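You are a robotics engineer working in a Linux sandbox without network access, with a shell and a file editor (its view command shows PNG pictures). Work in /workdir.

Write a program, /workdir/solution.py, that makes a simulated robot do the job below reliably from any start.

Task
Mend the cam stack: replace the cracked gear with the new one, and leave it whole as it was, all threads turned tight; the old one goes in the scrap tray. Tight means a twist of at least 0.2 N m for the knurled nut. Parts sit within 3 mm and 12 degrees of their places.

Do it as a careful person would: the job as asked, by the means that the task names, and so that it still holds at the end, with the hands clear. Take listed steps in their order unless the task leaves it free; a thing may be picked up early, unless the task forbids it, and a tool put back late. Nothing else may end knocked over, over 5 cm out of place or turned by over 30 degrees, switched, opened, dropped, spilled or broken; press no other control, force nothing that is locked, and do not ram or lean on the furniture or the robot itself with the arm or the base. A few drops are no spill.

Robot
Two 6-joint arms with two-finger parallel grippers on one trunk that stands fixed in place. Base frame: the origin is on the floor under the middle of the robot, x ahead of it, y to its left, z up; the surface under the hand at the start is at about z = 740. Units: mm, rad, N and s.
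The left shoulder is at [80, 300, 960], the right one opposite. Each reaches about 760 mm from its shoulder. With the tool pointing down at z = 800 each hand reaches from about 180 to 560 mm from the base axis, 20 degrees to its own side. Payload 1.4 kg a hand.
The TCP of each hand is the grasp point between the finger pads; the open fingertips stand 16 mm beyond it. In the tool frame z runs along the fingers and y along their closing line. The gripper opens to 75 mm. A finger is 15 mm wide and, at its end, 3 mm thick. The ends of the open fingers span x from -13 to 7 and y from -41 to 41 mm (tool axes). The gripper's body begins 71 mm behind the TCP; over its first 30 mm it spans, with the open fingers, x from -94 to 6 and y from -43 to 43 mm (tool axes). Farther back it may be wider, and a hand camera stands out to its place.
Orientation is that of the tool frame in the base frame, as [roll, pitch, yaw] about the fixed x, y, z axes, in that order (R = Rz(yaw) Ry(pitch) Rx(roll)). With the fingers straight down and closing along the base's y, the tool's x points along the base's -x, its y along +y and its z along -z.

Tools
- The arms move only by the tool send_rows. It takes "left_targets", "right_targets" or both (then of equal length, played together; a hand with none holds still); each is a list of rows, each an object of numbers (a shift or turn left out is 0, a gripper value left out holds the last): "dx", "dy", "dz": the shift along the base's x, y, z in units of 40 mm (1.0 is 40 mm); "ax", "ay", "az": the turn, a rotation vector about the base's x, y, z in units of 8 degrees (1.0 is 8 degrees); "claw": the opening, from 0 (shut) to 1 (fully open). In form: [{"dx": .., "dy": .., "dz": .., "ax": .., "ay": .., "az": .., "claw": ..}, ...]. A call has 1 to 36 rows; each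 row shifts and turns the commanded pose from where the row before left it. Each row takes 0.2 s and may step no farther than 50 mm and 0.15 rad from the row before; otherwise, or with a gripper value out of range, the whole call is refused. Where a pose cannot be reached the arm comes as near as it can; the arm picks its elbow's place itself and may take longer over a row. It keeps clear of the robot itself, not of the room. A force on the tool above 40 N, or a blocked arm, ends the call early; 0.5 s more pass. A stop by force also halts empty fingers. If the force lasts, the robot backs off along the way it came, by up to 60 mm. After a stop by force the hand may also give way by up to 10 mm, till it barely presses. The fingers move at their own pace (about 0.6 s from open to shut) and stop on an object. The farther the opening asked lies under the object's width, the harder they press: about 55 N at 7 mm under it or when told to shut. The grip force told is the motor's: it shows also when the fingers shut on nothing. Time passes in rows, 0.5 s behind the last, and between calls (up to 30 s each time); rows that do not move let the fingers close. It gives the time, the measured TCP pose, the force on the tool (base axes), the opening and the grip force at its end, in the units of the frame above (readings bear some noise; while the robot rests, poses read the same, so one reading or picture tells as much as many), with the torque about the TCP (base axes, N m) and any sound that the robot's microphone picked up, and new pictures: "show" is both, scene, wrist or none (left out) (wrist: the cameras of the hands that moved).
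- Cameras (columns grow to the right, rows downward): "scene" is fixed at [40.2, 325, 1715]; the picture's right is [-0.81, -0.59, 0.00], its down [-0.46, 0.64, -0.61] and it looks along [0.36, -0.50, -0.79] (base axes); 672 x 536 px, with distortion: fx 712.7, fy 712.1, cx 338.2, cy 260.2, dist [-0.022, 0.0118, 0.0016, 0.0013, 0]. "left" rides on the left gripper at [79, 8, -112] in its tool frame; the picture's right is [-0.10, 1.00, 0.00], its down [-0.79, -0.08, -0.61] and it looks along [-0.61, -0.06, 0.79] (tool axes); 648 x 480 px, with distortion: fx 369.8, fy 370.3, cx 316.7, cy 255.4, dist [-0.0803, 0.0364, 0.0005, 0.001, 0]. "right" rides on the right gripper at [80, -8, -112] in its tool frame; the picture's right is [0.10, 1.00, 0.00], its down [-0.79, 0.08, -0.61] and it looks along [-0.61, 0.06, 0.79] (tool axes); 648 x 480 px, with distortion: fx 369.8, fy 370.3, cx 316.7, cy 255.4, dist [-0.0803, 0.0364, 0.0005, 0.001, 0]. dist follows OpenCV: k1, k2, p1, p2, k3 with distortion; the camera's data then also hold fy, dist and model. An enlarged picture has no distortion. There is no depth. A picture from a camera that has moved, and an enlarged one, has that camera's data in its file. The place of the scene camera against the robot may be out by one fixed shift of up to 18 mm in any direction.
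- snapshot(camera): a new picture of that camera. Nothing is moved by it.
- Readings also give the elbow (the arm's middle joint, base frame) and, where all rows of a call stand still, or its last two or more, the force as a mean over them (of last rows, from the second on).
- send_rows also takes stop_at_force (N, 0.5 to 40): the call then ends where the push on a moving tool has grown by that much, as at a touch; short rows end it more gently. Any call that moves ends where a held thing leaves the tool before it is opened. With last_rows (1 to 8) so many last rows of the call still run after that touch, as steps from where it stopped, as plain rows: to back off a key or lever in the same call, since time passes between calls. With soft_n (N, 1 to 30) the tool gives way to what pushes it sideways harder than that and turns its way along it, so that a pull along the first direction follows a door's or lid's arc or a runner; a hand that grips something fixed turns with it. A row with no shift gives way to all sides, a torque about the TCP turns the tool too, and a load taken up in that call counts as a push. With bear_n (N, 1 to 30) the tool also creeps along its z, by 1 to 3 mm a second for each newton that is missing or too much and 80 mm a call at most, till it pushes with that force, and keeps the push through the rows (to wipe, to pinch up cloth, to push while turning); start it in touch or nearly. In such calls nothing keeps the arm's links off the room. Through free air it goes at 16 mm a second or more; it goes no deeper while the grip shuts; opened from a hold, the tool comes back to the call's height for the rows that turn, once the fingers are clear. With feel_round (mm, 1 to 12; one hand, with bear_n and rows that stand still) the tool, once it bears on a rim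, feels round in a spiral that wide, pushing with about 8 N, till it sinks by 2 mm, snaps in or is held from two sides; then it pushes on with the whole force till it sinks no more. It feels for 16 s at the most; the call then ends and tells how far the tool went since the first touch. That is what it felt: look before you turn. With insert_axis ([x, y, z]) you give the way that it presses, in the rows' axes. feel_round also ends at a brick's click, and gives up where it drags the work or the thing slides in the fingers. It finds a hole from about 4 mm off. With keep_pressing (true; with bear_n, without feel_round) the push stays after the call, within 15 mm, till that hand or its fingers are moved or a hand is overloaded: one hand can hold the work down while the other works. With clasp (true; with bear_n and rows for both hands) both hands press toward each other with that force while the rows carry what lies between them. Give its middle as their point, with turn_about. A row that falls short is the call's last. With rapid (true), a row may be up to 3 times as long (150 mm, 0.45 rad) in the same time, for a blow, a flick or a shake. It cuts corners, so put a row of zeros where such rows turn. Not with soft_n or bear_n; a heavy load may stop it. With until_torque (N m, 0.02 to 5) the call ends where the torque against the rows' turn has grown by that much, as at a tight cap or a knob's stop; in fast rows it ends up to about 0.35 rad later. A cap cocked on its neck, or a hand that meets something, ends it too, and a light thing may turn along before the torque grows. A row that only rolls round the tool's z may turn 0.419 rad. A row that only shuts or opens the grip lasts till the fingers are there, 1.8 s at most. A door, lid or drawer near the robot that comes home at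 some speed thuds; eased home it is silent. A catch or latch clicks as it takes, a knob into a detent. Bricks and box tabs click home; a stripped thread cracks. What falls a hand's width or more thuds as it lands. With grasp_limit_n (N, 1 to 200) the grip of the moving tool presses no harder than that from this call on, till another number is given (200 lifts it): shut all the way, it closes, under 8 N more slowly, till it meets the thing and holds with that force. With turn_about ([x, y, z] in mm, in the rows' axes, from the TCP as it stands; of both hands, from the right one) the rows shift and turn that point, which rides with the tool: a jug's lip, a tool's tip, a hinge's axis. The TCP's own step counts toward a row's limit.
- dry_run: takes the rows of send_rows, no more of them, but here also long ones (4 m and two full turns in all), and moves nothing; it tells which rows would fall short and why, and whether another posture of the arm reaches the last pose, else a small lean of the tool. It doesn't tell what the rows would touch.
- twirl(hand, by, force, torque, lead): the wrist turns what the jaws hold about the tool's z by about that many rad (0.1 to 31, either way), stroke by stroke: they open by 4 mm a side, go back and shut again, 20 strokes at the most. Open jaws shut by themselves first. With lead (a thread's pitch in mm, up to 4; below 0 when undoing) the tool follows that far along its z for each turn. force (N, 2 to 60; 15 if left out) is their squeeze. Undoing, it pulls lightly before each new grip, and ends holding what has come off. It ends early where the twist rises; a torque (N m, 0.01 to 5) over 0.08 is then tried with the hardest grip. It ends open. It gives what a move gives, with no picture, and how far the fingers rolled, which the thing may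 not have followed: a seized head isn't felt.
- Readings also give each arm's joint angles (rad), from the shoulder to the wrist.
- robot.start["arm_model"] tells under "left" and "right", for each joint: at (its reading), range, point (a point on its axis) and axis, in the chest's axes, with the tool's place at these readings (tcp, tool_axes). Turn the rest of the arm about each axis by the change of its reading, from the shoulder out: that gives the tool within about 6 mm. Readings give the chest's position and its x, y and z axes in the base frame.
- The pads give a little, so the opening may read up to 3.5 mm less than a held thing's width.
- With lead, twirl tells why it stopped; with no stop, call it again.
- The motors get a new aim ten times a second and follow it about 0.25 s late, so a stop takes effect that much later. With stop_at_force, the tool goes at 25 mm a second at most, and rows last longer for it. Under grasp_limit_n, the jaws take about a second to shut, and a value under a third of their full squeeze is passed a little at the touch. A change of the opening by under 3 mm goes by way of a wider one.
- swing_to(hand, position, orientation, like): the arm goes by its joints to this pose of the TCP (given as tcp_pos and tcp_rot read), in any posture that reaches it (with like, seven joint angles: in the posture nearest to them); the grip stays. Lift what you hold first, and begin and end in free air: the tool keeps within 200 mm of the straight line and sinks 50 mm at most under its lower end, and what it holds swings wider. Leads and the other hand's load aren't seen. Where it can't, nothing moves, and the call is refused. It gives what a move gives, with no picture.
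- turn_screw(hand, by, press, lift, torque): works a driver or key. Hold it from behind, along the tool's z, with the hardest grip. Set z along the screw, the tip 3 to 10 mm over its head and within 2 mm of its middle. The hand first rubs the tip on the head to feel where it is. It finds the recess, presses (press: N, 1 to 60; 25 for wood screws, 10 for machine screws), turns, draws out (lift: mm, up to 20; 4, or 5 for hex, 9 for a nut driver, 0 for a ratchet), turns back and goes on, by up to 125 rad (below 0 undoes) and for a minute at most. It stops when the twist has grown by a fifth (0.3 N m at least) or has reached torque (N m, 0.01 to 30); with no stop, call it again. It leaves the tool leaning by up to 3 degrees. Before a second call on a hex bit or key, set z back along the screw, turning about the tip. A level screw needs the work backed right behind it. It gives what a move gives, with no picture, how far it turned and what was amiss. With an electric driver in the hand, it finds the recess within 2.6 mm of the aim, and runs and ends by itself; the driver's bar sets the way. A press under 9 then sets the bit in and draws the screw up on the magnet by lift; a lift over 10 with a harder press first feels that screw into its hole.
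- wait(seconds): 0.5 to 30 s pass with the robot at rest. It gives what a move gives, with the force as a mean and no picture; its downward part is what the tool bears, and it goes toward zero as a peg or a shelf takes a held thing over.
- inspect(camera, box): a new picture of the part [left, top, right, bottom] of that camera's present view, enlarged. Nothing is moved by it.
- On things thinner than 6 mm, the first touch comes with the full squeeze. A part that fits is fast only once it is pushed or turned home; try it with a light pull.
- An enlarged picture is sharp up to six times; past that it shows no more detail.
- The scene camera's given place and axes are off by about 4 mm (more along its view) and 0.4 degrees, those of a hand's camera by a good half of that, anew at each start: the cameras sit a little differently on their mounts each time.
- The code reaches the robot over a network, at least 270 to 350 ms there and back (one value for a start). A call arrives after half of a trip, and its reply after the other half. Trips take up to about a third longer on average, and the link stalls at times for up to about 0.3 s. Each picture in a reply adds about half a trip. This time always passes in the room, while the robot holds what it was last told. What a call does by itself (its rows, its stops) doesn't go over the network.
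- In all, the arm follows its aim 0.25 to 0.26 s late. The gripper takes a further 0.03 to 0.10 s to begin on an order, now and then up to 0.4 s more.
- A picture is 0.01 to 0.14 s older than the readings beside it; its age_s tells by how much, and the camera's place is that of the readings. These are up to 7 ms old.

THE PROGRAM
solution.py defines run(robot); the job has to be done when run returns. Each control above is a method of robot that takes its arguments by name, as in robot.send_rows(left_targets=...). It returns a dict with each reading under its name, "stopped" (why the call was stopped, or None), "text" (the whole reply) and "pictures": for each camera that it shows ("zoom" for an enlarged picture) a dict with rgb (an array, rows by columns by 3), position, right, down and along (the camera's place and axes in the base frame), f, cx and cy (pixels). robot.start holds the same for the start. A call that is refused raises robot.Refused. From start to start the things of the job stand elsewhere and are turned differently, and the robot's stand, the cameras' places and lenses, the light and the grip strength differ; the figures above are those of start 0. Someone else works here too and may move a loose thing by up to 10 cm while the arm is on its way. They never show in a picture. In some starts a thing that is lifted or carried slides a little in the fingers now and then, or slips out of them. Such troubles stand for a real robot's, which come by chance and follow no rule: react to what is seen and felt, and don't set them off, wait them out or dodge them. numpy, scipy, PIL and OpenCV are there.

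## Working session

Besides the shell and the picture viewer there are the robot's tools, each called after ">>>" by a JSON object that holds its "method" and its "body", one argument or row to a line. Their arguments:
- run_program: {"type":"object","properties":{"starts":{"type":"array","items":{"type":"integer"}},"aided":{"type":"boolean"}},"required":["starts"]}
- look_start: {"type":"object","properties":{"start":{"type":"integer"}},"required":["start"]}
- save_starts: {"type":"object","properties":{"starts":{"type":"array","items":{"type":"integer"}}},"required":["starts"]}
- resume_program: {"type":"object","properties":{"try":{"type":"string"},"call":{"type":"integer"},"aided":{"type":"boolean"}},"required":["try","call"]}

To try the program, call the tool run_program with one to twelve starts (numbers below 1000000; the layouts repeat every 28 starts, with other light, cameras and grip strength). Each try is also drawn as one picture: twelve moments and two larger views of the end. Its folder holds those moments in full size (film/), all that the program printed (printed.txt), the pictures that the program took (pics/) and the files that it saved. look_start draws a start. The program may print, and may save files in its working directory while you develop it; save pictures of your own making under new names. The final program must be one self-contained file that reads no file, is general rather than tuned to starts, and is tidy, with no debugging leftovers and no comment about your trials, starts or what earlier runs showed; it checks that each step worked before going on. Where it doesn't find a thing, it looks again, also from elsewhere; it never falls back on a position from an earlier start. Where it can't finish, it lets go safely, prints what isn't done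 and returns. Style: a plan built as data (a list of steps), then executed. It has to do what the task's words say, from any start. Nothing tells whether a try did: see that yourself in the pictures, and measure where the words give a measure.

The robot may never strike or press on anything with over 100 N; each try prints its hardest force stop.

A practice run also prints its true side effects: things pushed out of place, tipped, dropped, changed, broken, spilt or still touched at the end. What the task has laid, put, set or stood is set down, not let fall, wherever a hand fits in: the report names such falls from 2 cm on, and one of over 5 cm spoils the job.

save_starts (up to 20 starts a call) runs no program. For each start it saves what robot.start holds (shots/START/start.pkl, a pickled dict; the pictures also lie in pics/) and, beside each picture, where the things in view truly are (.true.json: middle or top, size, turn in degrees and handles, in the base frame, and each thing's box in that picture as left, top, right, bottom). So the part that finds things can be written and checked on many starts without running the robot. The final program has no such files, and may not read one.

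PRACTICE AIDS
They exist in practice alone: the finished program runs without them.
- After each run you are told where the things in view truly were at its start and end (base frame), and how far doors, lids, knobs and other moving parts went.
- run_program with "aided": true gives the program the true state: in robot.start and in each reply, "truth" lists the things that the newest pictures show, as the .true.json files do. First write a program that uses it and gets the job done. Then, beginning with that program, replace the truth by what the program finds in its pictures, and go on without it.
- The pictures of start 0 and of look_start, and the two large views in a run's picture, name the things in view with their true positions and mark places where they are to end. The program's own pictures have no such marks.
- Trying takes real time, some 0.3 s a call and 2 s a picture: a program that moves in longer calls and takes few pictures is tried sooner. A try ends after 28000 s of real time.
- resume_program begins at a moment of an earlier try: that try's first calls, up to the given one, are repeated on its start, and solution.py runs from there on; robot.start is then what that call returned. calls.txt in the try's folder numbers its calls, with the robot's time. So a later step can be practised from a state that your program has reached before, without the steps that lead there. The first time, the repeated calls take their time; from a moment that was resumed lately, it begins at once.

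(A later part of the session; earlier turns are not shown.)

View /workdir/tmp/m.png

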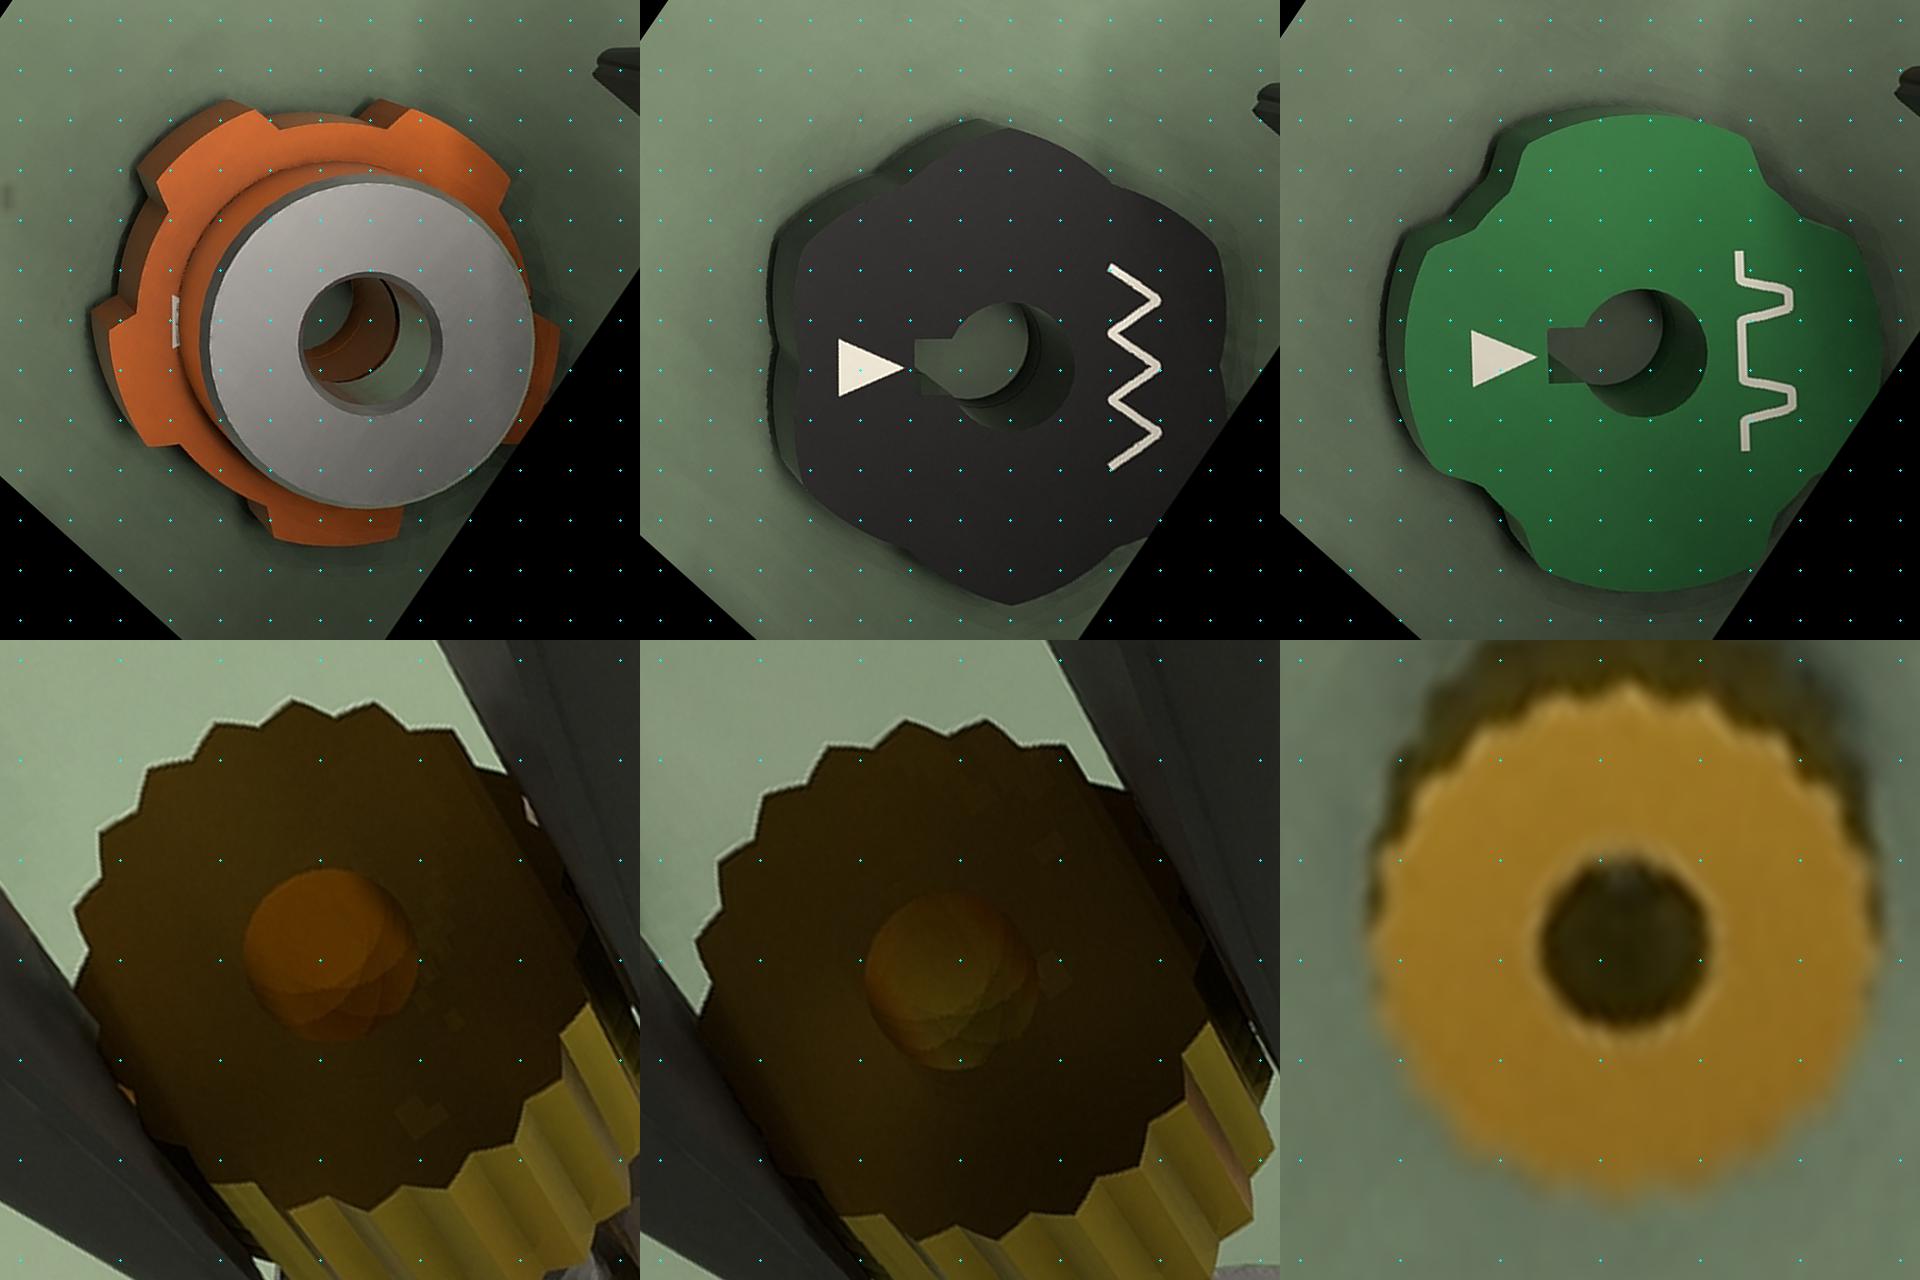

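View /workdir/tmp/m2.png

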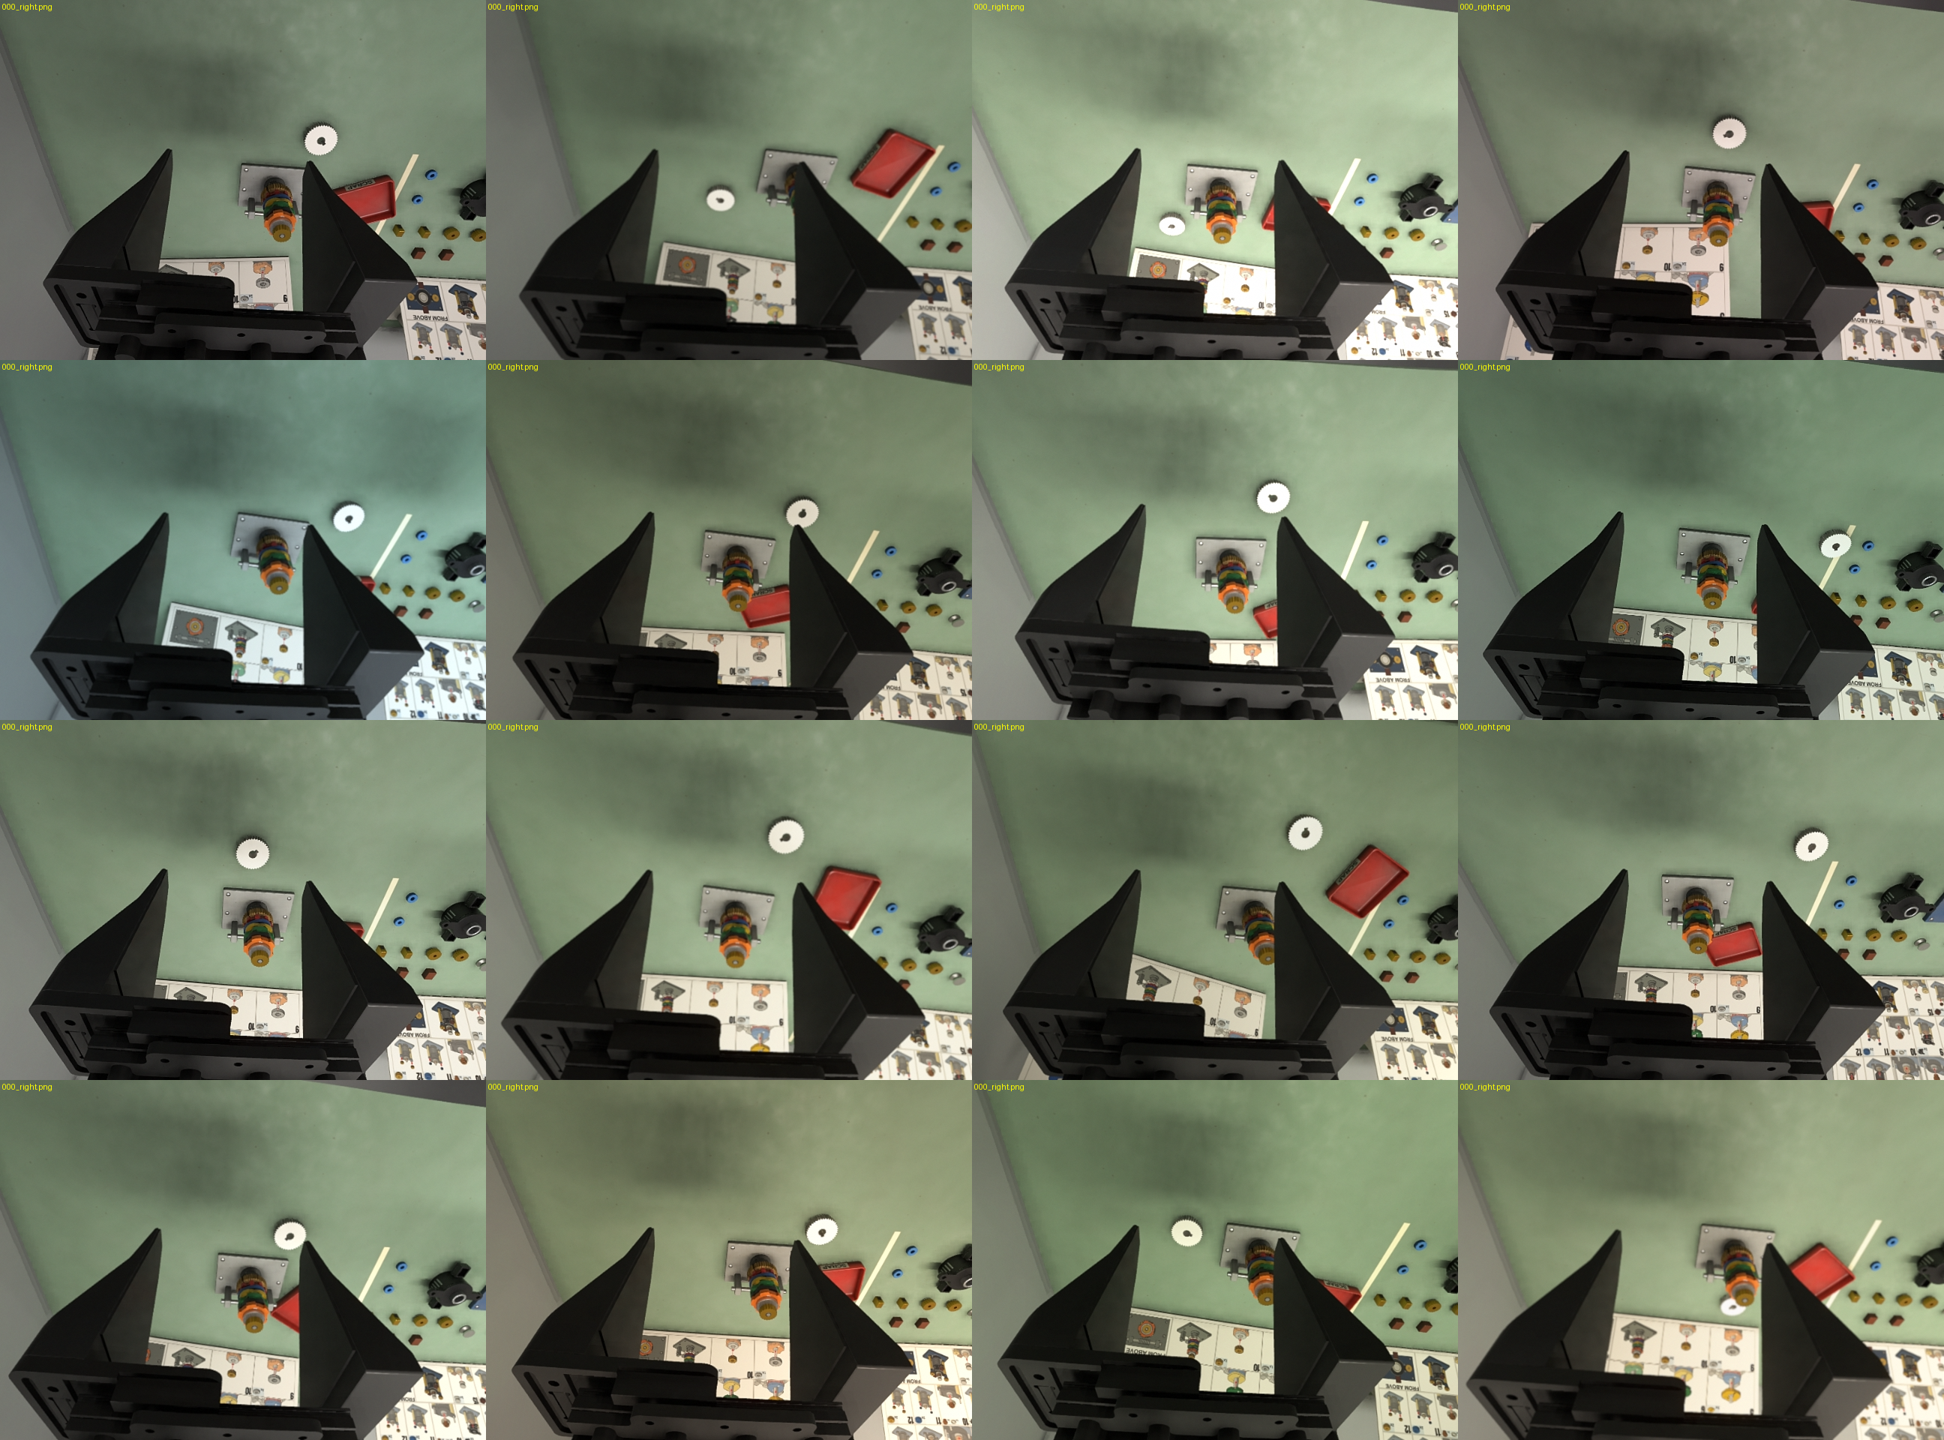

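```bash
cd /workdir; ls; ls src dev runs; cat src/a_geo.py
```

```text
dev
mk.sh
mont.py
pics
runs
shots
solution.py
src
st.sh
start0
summ.py
t.py
t2.py
t3.py
t4.py
t5.py
t6.py
t7.py
tmp
dev:
arm0.py
cal.py
kin.py
p1.py
p2.py
p3.py
p4.py
p5.py
p6.py
probe_base.py
state.py
vis.py

runs:
003_start2
004_start10
004_start2
004_start5
005_start10
005_start5
006_start5
007_start10
007_start5
008_start5
009_start5

src:
a_geo.py
import cv2
import numpy as np
from scipy.spatial.transform import Rotation

inv, norm, rad = np.linalg.inv, np.linalg.norm, np.radians


# ---------------------------------------------------------------- geometry

def pose(p=(0, 0, 0), R=np.eye(3)):
    T = np.eye(4)
    T[:3, :3], T[:3, 3] = R, p
    return T


def turn(v):
    return cv2.Rodrigues(np.array(v, float))[0]


def turn_of(R):
    return Rotation.from_matrix(R).as_rotvec()


def euler(degrees):
    return Rotation.from_euler("xyz", degrees, degrees=True).as_matrix()


def apply(T, P):
    return np.asarray(P, float) @ T[:3, :3].T + T[:3, 3]


def nudged(T, d):
    """T shifted by d[:3] and turned by d[3:], both in its own axes."""
    return T @ pose(d[:3], turn(d[3:]))


def offset(A, B):
    """The nudge that takes A to B."""
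    D = inv(A) @ B
    return np.r_[D[:3, 3], turn_of(D[:3, :3])]


def wrap(degrees):
    return (degrees + 180) % 360 - 180


def flat(x, y, z, yaw=0):
    return pose((x, y, z), euler((0, 0, yaw)))


def yaw_of(T):
    return np.degrees(np.arctan2(T[1, 0], T[0, 0]))


def tilt_of(T):
    return np.degrees(np.arccos(np.clip(T[2, 2], -1, 1)))


def hand_axes(heading, lean):
    """Fingers down, the camera looking along heading, the fingertips leaning that way by lean."""
    return euler((0, -lean, heading)) @ np.diag([-1.0, 1, -1])


def between(A, B, share):
    return pose(A[:3, 3] + share * (B[:3, 3] - A[:3, 3]),
                turn(share * turn_of(B[:3, :3] @ A[:3, :3].T)) @ A[:3, :3])


def jacobian(f, x, steps):
    y = f(x)
    return np.array([(f(x + d) - y) / s for d, s in zip(np.diag(steps), steps)]).T


class Links:
    """Kinematics of one arm: a swivel, three parallel joints, a side joint and a roll."""
    JOINTS = [0, 1, 3, 4, 5, 6]

    def __init__(self, start, hand):
        model = start["arm_model"][hand]
        q, self.range, point = (np.array(model[k])[self.JOINTS] for k in ("at", "range", "point"))
        self.base = np.round(start["chest position"]) + [*point[0, :2], point[1, 2]]
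        plane = (point - [*point[0, :2], point[1, 2]]) @ turn((0, 0, q[0]))
        upper, fore = np.diff(plane[1:4, ::2], axis=0)
        self.shoulder, self.upper, self.fore = plane[1, 0], norm(upper), norm(fore)
        self.bend = np.arctan2(*fore) - q[1] - q[2]
        self.wrist = (plane[4, ::2] - plane[3, ::2]) @ [np.sin(q[1:4].sum()), np.cos(q[1:4].sum())]
        self.tool = np.zeros(3)
        T = self.forward(q)
        self.tool = (np.round(start["chest position"]) + model["tcp"] - T[:3, 3]) @ T[:3, :3]

    def forward(self, q):
        a = np.array([q[1], q[1] + q[2] + self.bend, q[1] + q[2] + q[3]])
        lengths = np.array([self.upper, self.fore, self.wrist])
        swivel = turn((0, 0, q[0]))
        R = swivel @ turn((0, a[2], 0)) @ turn((q[4] - np.pi / 2, 0, 0)) @ turn((0, 0, q[5]))
        wrist = swivel @ [self.shoulder + lengths @ np.sin(a), 0, lengths @ np.cos(a)]
        return pose(self.base + wrist + R @ self.tool, R)

    def inverse(self, T):
        """The joint angles with the elbow up; a pose too far off gives a straight arm."""
        w = T[:3, 3] - T[:3, :3] @ self.tool - self.base
        swivel = np.arctan2(w[1], w[0])
        R = turn((0, 0, -swivel)) @ T[:3, :3]
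        pitch = np.arctan2(R[0, 2], R[2, 2]) % (2 * np.pi)
        u = np.hypot(w[0], w[1]) - self.shoulder - self.wrist * np.sin(pitch)
        v = w[2] - self.wrist * np.cos(pitch)
        elbow = np.arccos(np.clip((u * u + v * v - self.upper ** 2 - self.fore ** 2)
                                  / (2 * self.upper * self.fore), -1, 1))
        lift = np.arctan2(u, v) - np.arctan2(self.fore * np.sin(elbow),
                                             self.upper + self.fore * np.cos(elbow))
        return np.array([swivel, lift, elbow - self.bend, pitch - lift - elbow + self.bend,
                         np.pi / 2 - np.arcsin(R[1, 2]), np.arctan2(R[1, 0], R[1, 1])])

    def margin(self, q):
        """Degrees left before a joint's end or a straight elbow."""
        return np.degrees(min(*(q - self.range[:, 0]), *(self.range[:, 1] - q), q[2] + self.bend - 0.35))
```

```bash
cd /workdir; cat dev/vis.py; cat dev/arm0.py; cat dev/probe_base.py; cat mk.sh st.sh mont.py t4.py
```

```text
import cv2, pickle
from kin import *
from scipy.ndimage import map_coordinates
np.set_printoptions(precision=2,suppress=True,linewidth=200)
inv=np.linalg.inv
class Pic:
    def __init__(s,p):
        s.rgb=p['rgb']; s.h,s.w=s.rgb.shape[:2]
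        s.K=np.array([[p['f'],0,p['cx']],[0,p.get('fy',p['f']),p['cy']],[0,0,1.]]); s.f=p['f']
        s.d=np.array(p.get('dist',[0]*5),float)
        s.T=pose(p['position'],Rot.from_matrix(np.array([p['right'],p['down'],p['along']]).T).as_matrix())
    def px(s,P):
        x=P[...,0]/P[...,2]; y=P[...,1]/P[...,2]; r=x*x+y*y; k1,k2,p1,p2,k3=s.d
        g=1+r*(k1+r*(k2+r*k3))
        return np.stack([s.K[0,0]*(x*g+2*p1*x*y+p2*(r+2*x*x))+s.K[0,2], s.K[1,1]*(y*g+p1*(r+2*y*y)+2*p2*x*y)+s.K[1,2]],-1)
    def ray(s,uv):
        n=cv2.undistortPoints(np.array(uv,float).reshape(-1,1,2),s.K,s.d).reshape(-1,2)
        return np.c_[n,np.ones(len(n))]
def ap(T,P): return np.asarray(P,float)@T[:3,:3].T+T[:3,3]
def load(run):
    L=pickle.load(open(f'runs/{run}/log.pkl','rb'))
    last={}
    for i,e in enumerate(L):
        last={**last,**{k:v for k,v in e['r'].items() if k.startswith(('left_','right_'))}}; e['st']=last; e['i']=i; e['run']=run
    return L
def pic(e,cam=None):
    cam=cam or list(e['r']['pictures'])[0]
    p=dict(e['r']['pictures'][cam]); p['rgb']=cv2.imread(f"runs/{e['run']}/i{e['i']:04d}_{cam}.png")[:,:,::-1].copy()
    return Pic(p)
def toolT(r,h='right'): return pose(r[h+'_tcp_pos'],Rot.from_euler('xyz',r[h+'_tcp_rot']).as_matrix())
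from scipy.optimize import least_squares
def chroma(rgb):
    lg=np.log(cv2.GaussianBlur(rgb.astype(np.float32),(0,0),0.7)+4)
    return lg[...,1]-(lg[...,0]+lg[...,2])/2, lg[...,0]-lg[...,2], lg.mean(2)
def samp(img,uv):
    return cv2.remap(img,uv[...,0].astype(np.float32),uv[...,1].astype(np.float32),cv2.INTER_LINEAR,borderMode=cv2.BORDER_CONSTANT,borderValue=np.nan)
def plate_model(cam,x0=-36,x1=52,w=62,top=748,rho=2.0):
    P=[];Tn=[];N=[];ID=[]
    for k,(a,b,n) in enumerate([((x0,-w),(x0,w),(-1,0)),((x1,-w),(x1,w),(1,0)),((x0,w),(x1,w),(0,1)),((x0,-w),(x1,-w),(0,-1))]):
        a=np.array([*a,top]);b=np.array([*b,top]);n=np.array([*n,0.]);L=np.linalg.norm(b-a);t=(b-a)/L
        for s in np.arange(5,L-4,2.):
            c=a+t*s-rho*n-[0,0,rho]; v=cam-c; m=np.cross(v,t); m/=np.linalg.norm(m); m*=np.sign(m@n)
            facing=(v@n)/v[2]
            P.append(c+rho*(m if m[2]>0 else n));Tn.append(t);N.append(n);ID.append((k,facing))
    return np.array(P),np.array(Tn),np.array(N),np.array(ID)
def find_plate(p,T,R,G,**kw):
    """T: camera in stack frame"""
    P,Tn,N,ID=plate_model(T[:3,3],**kw); Ti=inv(T)
    uv=p.px(ap(Ti,P)); t=p.px(ap(Ti,P+Tn*.1))-uv; n=np.c_[t[:,1],-t[:,0]]; n/=np.linalg.norm(n,axis=1)[:,None]
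    n*=np.sign(((p.px(ap(Ti,P+N*.1))-uv)*n).sum(1))[:,None]
    s=np.arange(-R-5,R+5.1,.5); pr=samp(G[0],uv[:,None]+n[:,None]*s[None,:,None]); br=samp(G[2],uv[:,None]+n[:,None]*s[None,:,None])
    out=[]
    for i in range(len(P)):
        g=pr[i]; d=g[4:]-g[:-4]; d=np.nan_to_num(d[8:-8]); j=int(np.argmax(d))+10
        gi,go=g[j-10:j-5].mean(),g[j+6:j+11].mean()
        if not(go-gi>0.1 and abs(gi)<0.07 and go<0.3 and br[i,j-10:j-5].mean()>4.1): continue
        h=(gi+go)/2; seg=np.clip((g[j-6:j+7]-gi)/(go-gi),-.2,1.2); e=s[j+6]+.25-seg.sum()*.5
        out.append((i,*(uv[i]+n[i]*e),*n[i]))
    o=np.array(out).reshape(-1,5); i=o[:,0].astype(int)
    return i,o[:,1:3],o[:,3:5],P,ID
def bump(T,x,c=(0,0,800.)):
    R=rotv(x[3:6]); c=np.array(c); return pose(c-R@c+x[:3],R)@T
eul=lambda a: Rot.from_euler('xyz',a,degrees=True).as_matrix()
MO={'right':pose([79.56,-7.77,-111.8],eul([-37.72,0,84.4])),'left':pose([79.7,7.77,-111.35],eul([-37.72,0,95.6]))}
def finger_model():
    g=np.array([2.58,5.35,6.82,13.44,20.07,-6.94,-16.21,-24.08,-38.25,7.49]);ZO=np.array([12,-4,-12,-28,-44.]); ZF=np.array([14,4,-8,-30.])
    P=[];Tn=[];N=[]
    for sg in(-1,1):
        for K,n in((np.c_[np.full(5,g[9]),sg*(37.5+g[:5]),ZO],sg),(np.c_[g[5:9],np.full(4,sg*37.5),ZF],-sg)):
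            for a,b in zip(K,K[1:]):
                for t in np.arange(.0625,1,.125): P.append(a+(b-a)*t);Tn.append((b-a)/np.linalg.norm(b-a));N.append([0,n,0])
    return np.array(P),np.array(Tn),np.array(N,float)
def fit_mount(p,h):
    P,Tn,N=finger_model(); x=np.zeros(6); lum=cv2.GaussianBlur(p.rgb.astype(np.float32).mean(2),(0,0),.6); mount=lambda x:MO[h]@pose(x[:3],rotv(x[3:]))
    for R in [16,10,5,3,3]:
        Ti=inv(mount(x))
        uv=p.px(ap(Ti,P)); t=p.px(ap(Ti,P+Tn*.1))-uv; n=np.c_[t[:,1],-t[:,0]]; n/=np.linalg.norm(n,axis=1)[:,None]
        n*=np.sign(((p.px(ap(Ti,P+N*.1))-uv)*n).sum(1))[:,None]
        s=np.arange(-R-3,R+3.1,.5); pr=samp(lum,uv[:,None]+n[:,None]*s[None,:,None]); out=[]
        for i,b in enumerate(pr):
            lb=np.log(b+20); d=(lb[4:]-lb[:-4])[4:-4]; j=int(np.argmax(d))+6
            gi,go=b[j-6:j-3].mean(),b[j+4:j+7].mean()
            if not(go>1.4*gi and gi<100): continue
            e=s[j+4]+.25-np.clip((b[j-4:j+5]-gi)/(go-gi),-.2,1.2).sum()*.5
            out.append((i,*(uv[i]+n[i]*e),*n[i]))
        o=np.array(out); i,q,n=o[:,0].astype(int),o[:,1:3],o[:,3:5]
        x=least_squares(lambda x:np.r_[((p.px(ap(inv(mount(x)),P[i]))-q)*n).sum(1),x[:3]/2.5*.3,x[3:]/.004*.3],x,loss='soft_l1',f_scale=.3,x_scale=[1,1,1,.004,.004,.004]).x
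    return mount(x)
def gn(f,n,steps,nrob,scale,iters=4,x=None):
    """IRLS; the first nrob residuals are robust"""
    x=np.zeros(n) if x is None else x.copy()
    for it in range(iters):
        r=f(x); J=np.array([(f(x+np.eye(n)[k]*steps[k])-r)/steps[k] for k in range(n)]).T
        w=np.ones(len(r)); w[:nrob]=1/(1+(r[:nrob]/scale)**2)
        H=J.T@(J*w[:,None]); x=x-np.linalg.solve(H,J.T@(w*r))
    return x,H,r
def nut_tip(p,G,uv0,dist,tol=4):
    g,rb,br=G; s=p.f/dist
    n,lab,st,cen=cv2.connectedComponentsWithStats((rb<0.75).astype(np.uint8))
    for k in range(1,n):
        if not 12*s*s<st[k,4]<70*s*s: continue
        ring=cen[k]+7*s*np.c_[np.cos(np.arange(20)*.314),np.sin(np.arange(20)*.314)]
        if np.nan_to_num(samp((rb>1.0).astype(np.float32),ring[None])).mean()>0.9 and np.linalg.norm(cen[k]-uv0)<tol*s: return cen[k]
def fit_stack(p,T0,Rs=(8,5,3,3),tipz=872.5,kw=dict(x0=-37,x1=53,w=62,top=748,rho=2),tol=8,sd=(5,.03)):
    G=chroma(p.rgb); sc=p.f/370; x=np.zeros(6); c=(0,0,872)
    t=ap(inv(T0),[0,0,tipz]); tip=nut_tip(p,G,p.px(t),t[2],tol) if tipz else None
    if tip is not None and tol>10:
        T0=T0@pose([0,0,0],Rot.align_vectors([t],[p.ray(tip)[0]])[0].as_matrix())
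    for R in Rs:
        i,q,n,P,ID=find_plate(p,bump(T0,x,c),R*sc,G,**kw); w=np.where(ID[i,1]>.05,.3,1)/(.5*sc)
        def f(x):
            Ti=inv(bump(T0,x,c))
            return np.r_[((p.px(ap(Ti,P[i]))-q)*n).sum(1)*w, [] if tip is None else (p.px(ap(Ti,[0,0,tipz]))-tip)/(.25*sc), x/np.repeat(sd,3)]
        x,H,r=gn(f,6,[.01]*3+[1e-4]*3,len(i),R/3,x=x)
    return bump(T0,x,c),H,int((abs(r[:len(i)])<1.5).sum()),tip is not None
rad=np.radians
QREF=rad([25,40,70,70,90,30])
def basis(q,s):
    d=q-QREF; d[5]=np.sin(d[5]); c=d*d; c[5]=1-np.cos(q[5]-QREF[5])
    return np.hstack([np.eye(6),np.diag(d),np.diag(c),np.diag(s),np.eye(6)])
SD=np.r_[[.03,.03,.04,.04,.02,.02],[.02]*5+[.01],[.015]*5+[.01],[.002,.001,.001,.001,.002,.002],[.002]*6,[5,5,.5],[.4]*3,[.003]*3]
class C:
    """calibrated right arm for probing"""
    def __init__(s,robot,state=None):
        s.rb=Rec(robot); s.R=H(s.rb,'right')
        if state is None:
            s.c=np.array(truth(robot.start,'cracked gear')[0]['centre'])*[1,1,0]
            s.M0=fit_mount(Pic(robot.start['pictures']['right']),'right'); s.am={'arm_model':robot.start['arm_model']}
            s.x=np.zeros(39); s.x[18]=-.004; s.P=np.diag(SD**2); s.s=np.zeros(6)
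        else:
            s.c,s.M0,s.x,s.P,s.s,s.R.cmd=[np.array(state[k]) for k in('c','M0','x','P','s','cmd')]; s.am=state['am']
        s.K=Kin(s.am,'right'); s.q=s.K.ik(s.R.T,s.R.q)[0]; s.qp=s.q.copy(); s.bias=np.zeros(3)
    def state(s,name=''): 
        r=lambda a:np.array(a).tolist()
        print(name,len(LOG)-1,dict(c=r(s.c),M0=r(s.M0),x=r(s.x),P=r(s.P),s=r(s.s),am=s.am,cmd=r(s.R.cmd)),file=open('state.txt','a'))
    def true(s,x=None):
        x=s.x if x is None else x
        T=s.K.fk(s.q+basis(s.q,s.s)@x[:30]); T[:3,3]+=x[30:33]-s.c; return T
    def cam(s,x=None):
        x=s.x if x is None else x
        return s.true(x)@s.M0@pose(x[33:36],rotv(x[36:39]))
    def moved(s,q):
        s.s=np.clip(s.s+(q-s.q)/.004,-1,1); k=np.exp(-np.linalg.norm(q-s.q)/.5); s.q=q
        s.x[24:30]*=k; s.P[24:30]*=k; s.P[:,24:30]*=k; s.P[24:30,24:30]+=np.eye(6)*(1-k*k)*.002**2
    def read(s,T):
        T=T.copy(); T[:3,3]+=s.c-s.x[30:33]+s.bias; q,e=s.K.ik(T,s.qp)
        if e>.5: print('UNREACHABLE',T[:3,3],e)
        s.qp=q; q=q-basis(q,s.s)@s.x[:30]; return s.K.fk(q),q
    def look(s,first=False,keep=True,**kw):
        r=s.rb.snapshot(camera='right'); p=Pic(r['pictures']['right']); s.truth=r.get('truth')
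        s.moved(s.K.ik(p.T@inv(MO['right']),s.q)[0])
        if first: kw=dict(Rs=(22,12,8,5,3,3),tol=25)
        T0=s.cam(); c=[0,0,872]; before=s.true()[:3,3]
        def dev(T): D=T@inv(T0); return np.r_[ap(D,c)-c,vec(D[:3,:3])]
        J=np.array([dev(s.cam(s.x+np.eye(39)[k]*SD[k]*.01))/(SD[k]*.01) for k in range(39)]).T
        T,Hm,n,tip=fit_stack(p,T0,**kw)
        if keep and n>25:
            Rm=inv(Hm)*2+np.diag([.2]*3+[.001]*3)**2; S=J@s.P@J.T+Rm; y=dev(T); d=y@np.linalg.solve(S,y)
            if d>16: S=S*d/16
            G=s.P@J.T@inv(S); s.x=s.x+G@y; s.P=s.P-G@J@s.P
        else: d=-1
        Tt=s.true()
        print('   look',len(LOG)-1,'true',Tt[:3,3],np.degrees(Rot.from_matrix(Tt[:3,:3]@np.diag([-1.,1,-1])).as_euler('xyz')),n,tip,'moved',Tt[:3,3]-before,'d',round(d,1))
        return p
    def send(s,way,tag='',**kw):
        rows=[]; cur=s.R.cmd; qs=[]
        for T,claw in way:
            if T is None: rows.append({} if claw is None else dict(claw=claw)); continue
            T,q=s.read(T); qs.append(q); dp=T[:3,3]-cur[:3,3]; dr=vec(T[:3,:3]@cur[:3,:3].T); cur=T
            n=int(max(1,np.ceil(np.linalg.norm(dp)/48),np.ceil(np.linalg.norm(dr)/(.44 if kw.get('rapid') else .148))))
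            row=dict(zip(('dx','dy','dz','ax','ay','az'),[float(x) for x in np.r_[dp/40,np.degrees(dr)/8]/n]))
            if claw is not None: row['claw']=claw
            rows+=[row]*n
        for i in range(0,len(rows),36):
            r=s.R.upd(s.rb.send_rows(right_targets=rows[i:i+36],**kw))
            if r['stopped']: break
        s.R.cmd=cur; cut=r['stopped'] or 'out of reach' in r['text']
        if not cut:
            for q in qs[:-2]: s.moved(q)
        s.moved(s.K.ik(s.R.T,s.R.q)[0])
        s.R.show(tag+' true %s'%s.true()[:3,3])
        if cut: s.R.cmd=s.R.T.copy(); s.__dict__.pop('at',None)
        return r
    def go(s,p,psi,tilt=0,step=25,rstep=7,claw=None,hold=1,**kw):
        if not hasattr(s,'at'):
            T=s.true(); e=Rot.from_matrix(T[:3,:3]@np.diag([-1.,1,-1])).as_euler('xyz',degrees=True); s.at=np.r_[T[:3,3],e[2],-e[1]]
        a=s.at; b=np.r_[p,psi,tilt]; n=int(max(1,np.ceil(np.linalg.norm((b-a)[:3])/step),np.ceil(np.linalg.norm((b-a)[3:])/rstep)))
        way=[(s.Pz(a+(b-a)*k/n),claw) for k in range(1,n+1)]+[(None,None)]*hold; s.at=b
        return s.send(way,**kw)
    def Pz(s,a): return pose(a[:3],down(rad(a[3]),rad(a[4])))
    def settle(s,p,psi,tilt,n=3,tol=.7,**kw):
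        for k in range(n):
            s.look(**kw); e=np.array(p)-s.true()[:3,3]
            if np.linalg.norm(e[:2])<tol and abs(e[2])<2*tol: break
            lag=s.R.cmd[:3,3]-s.R.T[:3,3]; s.bias=lag+.5*e; s.go(p,psi,tilt)
import pickle, time
LOG=[]
class Rec:
    """records every call (without pixels)"""
    def __init__(s,robot): s.r=robot; s.start=robot.start; s.Refused=robot.Refused; s.note=None; s._log('start',{},robot.start)
    def _log(s,name,kw,r):
        d={k:v for k,v in r.items() if k!='pictures'}
        d['pictures']={c:{k:v for k,v in p.items() if k!='rgb'} for c,p in r.get('pictures',{}).items()}
        for c,p in r.get('pictures',{}).items():
            cv2.imwrite('i%04d_%s.png'%(len(LOG),c),p['rgb'][:,:,::-1])
        LOG.append(dict(name=name,kw=kw,r=d,note=s.note,wall=time.time()))
        if r.get('pictures') or len(LOG)%5==0: s.dump()
    def dump(s): pickle.dump(LOG,open('log.pkl','wb'))
    def __getattr__(s,name):
        def f(**kw):
            r=getattr(s.r,name)(**kw); s._log(name,kw,r); return r
        return f
import cv2
np.set_printoptions(precision=2,suppress=True,linewidth=200)
class H:
    def __init__(s,robot,hand):
        s.rb=robot; s.h=hand; s.K=Kin(robot.start,hand) if 'arm_model' in robot.start else None; s.upd(robot.start); s.cmd=s.T.copy()
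    def upd(s,r):
        h=s.h
        if h+'_tcp_pos' in r:
            s.T=pose(r[h+'_tcp_pos'],Rot.from_euler('xyz',r[h+'_tcp_rot']).as_matrix())
            s.q=np.array(r[h+'_joint angles'])[JI]; s.f=np.array(r[h+'_ft_force']); s.tq=np.array(r[h+'_torque']); s.gap=r[h+'_finger_gap']
        s.last=r; return r
    def go(s,T,step=25,rstep=0.12,hold=2,claw=None,**kw):
        dp=T[:3,3]-s.cmd[:3,3]; dr=vec(T[:3,:3]@s.cmd[:3,:3].T)
        n=int(max(1,np.ceil(np.linalg.norm(dp)/step),np.ceil(np.linalg.norm(dr)/rstep)))
        row=dict(zip(('dx','dy','dz','ax','ay','az'),[float(x) for x in np.r_[dp/n/40,np.degrees(dr)/n/8]]))
        if claw is not None: row['claw']=claw
        rows=[row]*n+[{}]*hold
        for i in range(0,len(rows),36):
            r=s.upd(s.rb.send_rows(**{s.h+'_targets':rows[i:i+36]},**kw))
        s.cmd=T.copy()
        s.show()
        return r
    def show(s,tag=''):
        r=s.last
        extra=[l for l in r['text'].split('\n') if not l.startswith(('left_','right_','chest','time','left joints','right joints'))]
        print(len(LOG)-1,tag,'t',r.get('time'),'cmd',s.cmd[:3,3],'err',s.T[:3,3]-s.cmd[:3,3],np.degrees(vec(s.T[:3,:3]@s.cmd[:3,:3].T)),'F',s.f,'M',s.tq,'gap',s.gap,r.get('stopped'),extra)
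def truth(r,name): return [t for t in r['truth'] if t['name']==name]
#!/bin/bash
cd /workdir; (cat dev/kin.py; grep -v '^from kin' dev/vis.py; cat dev/probe_base.py; for f in "$@"; do cat dev/$f; done; cat <<'F'
_run=run
def run(robot):
    import contextlib, traceback
    with open('out.txt','w',buffering=1) as fh, contextlib.redirect_stdout(fh):
        try: _run(robot)
        except Exception: traceback.print_exc(file=fh)
        pickle.dump(LOG,open('log.pkl','wb'))
F
) > solution.py
#!/bin/bash
# st.sh run label -> dev/state.py
grep -a "^$2 " /workdir/runs/$1/state.txt | tail -1 | sed -E 's/^[^{]*/STATE=/' > /workdir/dev/state.py; grep -a "^$2 " /workdir/runs/$1/state.txt | tail -1 | cut -d'{' -f1
import sys
from PIL import Image, ImageDraw
out=sys.argv[1]; nc=int(sys.argv[2]); fs=sys.argv[3:]
ims=[Image.open(f).convert('RGB') for f in fs]
w=max(i.width for i in ims); h=max(i.height for i in ims)
M=Image.new('RGB',(w*nc,h*((len(ims)+nc-1)//nc)))
for k,i in enumerate(ims):
    ImageDraw.Draw(i).text((3,3),fs[k].split('/')[-1],fill=(255,255,0))
    M.paste(i,(w*(k%nc),h*(k//nc)))
M.save(out)
import sys,pickle,json,ast; sys.path.insert(0,'src'); sys.path.insert(0,'dev')
from a_geo import *
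import vis
from vis import load,pic,MO
from kin import Kin
np.set_printoptions(precision=2,suppress=True,linewidth=200)
exec(open('dev/arm0.py').read().split('class C')[0])
L=load('008_start5')
S={l.split()[0]:ast.literal_eval(l[l.index('{'):]) for l in open('runs/008_start5/state.txt')}
K=Kin(S['end']['am'],'right')
def cam(e,st):
    st=S[st]; x=np.array(st['x']); p=pic(e); q,_=K.ik(p.T@inv(MO['right']),np.array(e['st']['right_joint angles'])[vis.JI])
    T=K.fk(q+basis(q,np.array(st['s']))@x[:30]); T[:3,3]+=x[30:33]-st['c']
    return p,T@np.array(st['M0'])@pose(x[33:36],turn(x[36:39]))
def rect(p,T,c,z,R=32,s=10):
    g=np.arange(-R*s,R*s)/s; X,Y=np.meshgrid(g,-g); P=np.stack([X+c[0],Y+c[1],X*0+z],-1)
    uv=p.px(apply(inv(T),P)).astype(np.float32); im=cv2.remap(p.rgb,uv[...,0],uv[...,1],cv2.INTER_CUBIC)
    for k in range(-30,31,5):
        for j in range(-30,31,5): cv2.circle(im,(R*s+k*s,R*s+j*s),1,(0,255,255),-1)
    return im
if __name__=='__main__':
  print([(e['i'],e['name']) for e in L if e['name']=='inspect'])
  ims=[]
  for i,st,z in ((15,'grip0',850),(15,'grip0',858),(36,'grip1',840),(57,'grip2',830),(78,'grip3',820),(99,'grip4',810),(120,'grip5',800),(163,'end',790),(156,'above7',848)):
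    p,T=cam(L[i],st); ims.append(rect(p,T,(0,0),z))
  cv2.imwrite('tmp/m.png',np.vstack([np.hstack(ims[k:k+3]) for k in (0,3,6)])[:,:,::-1])
```

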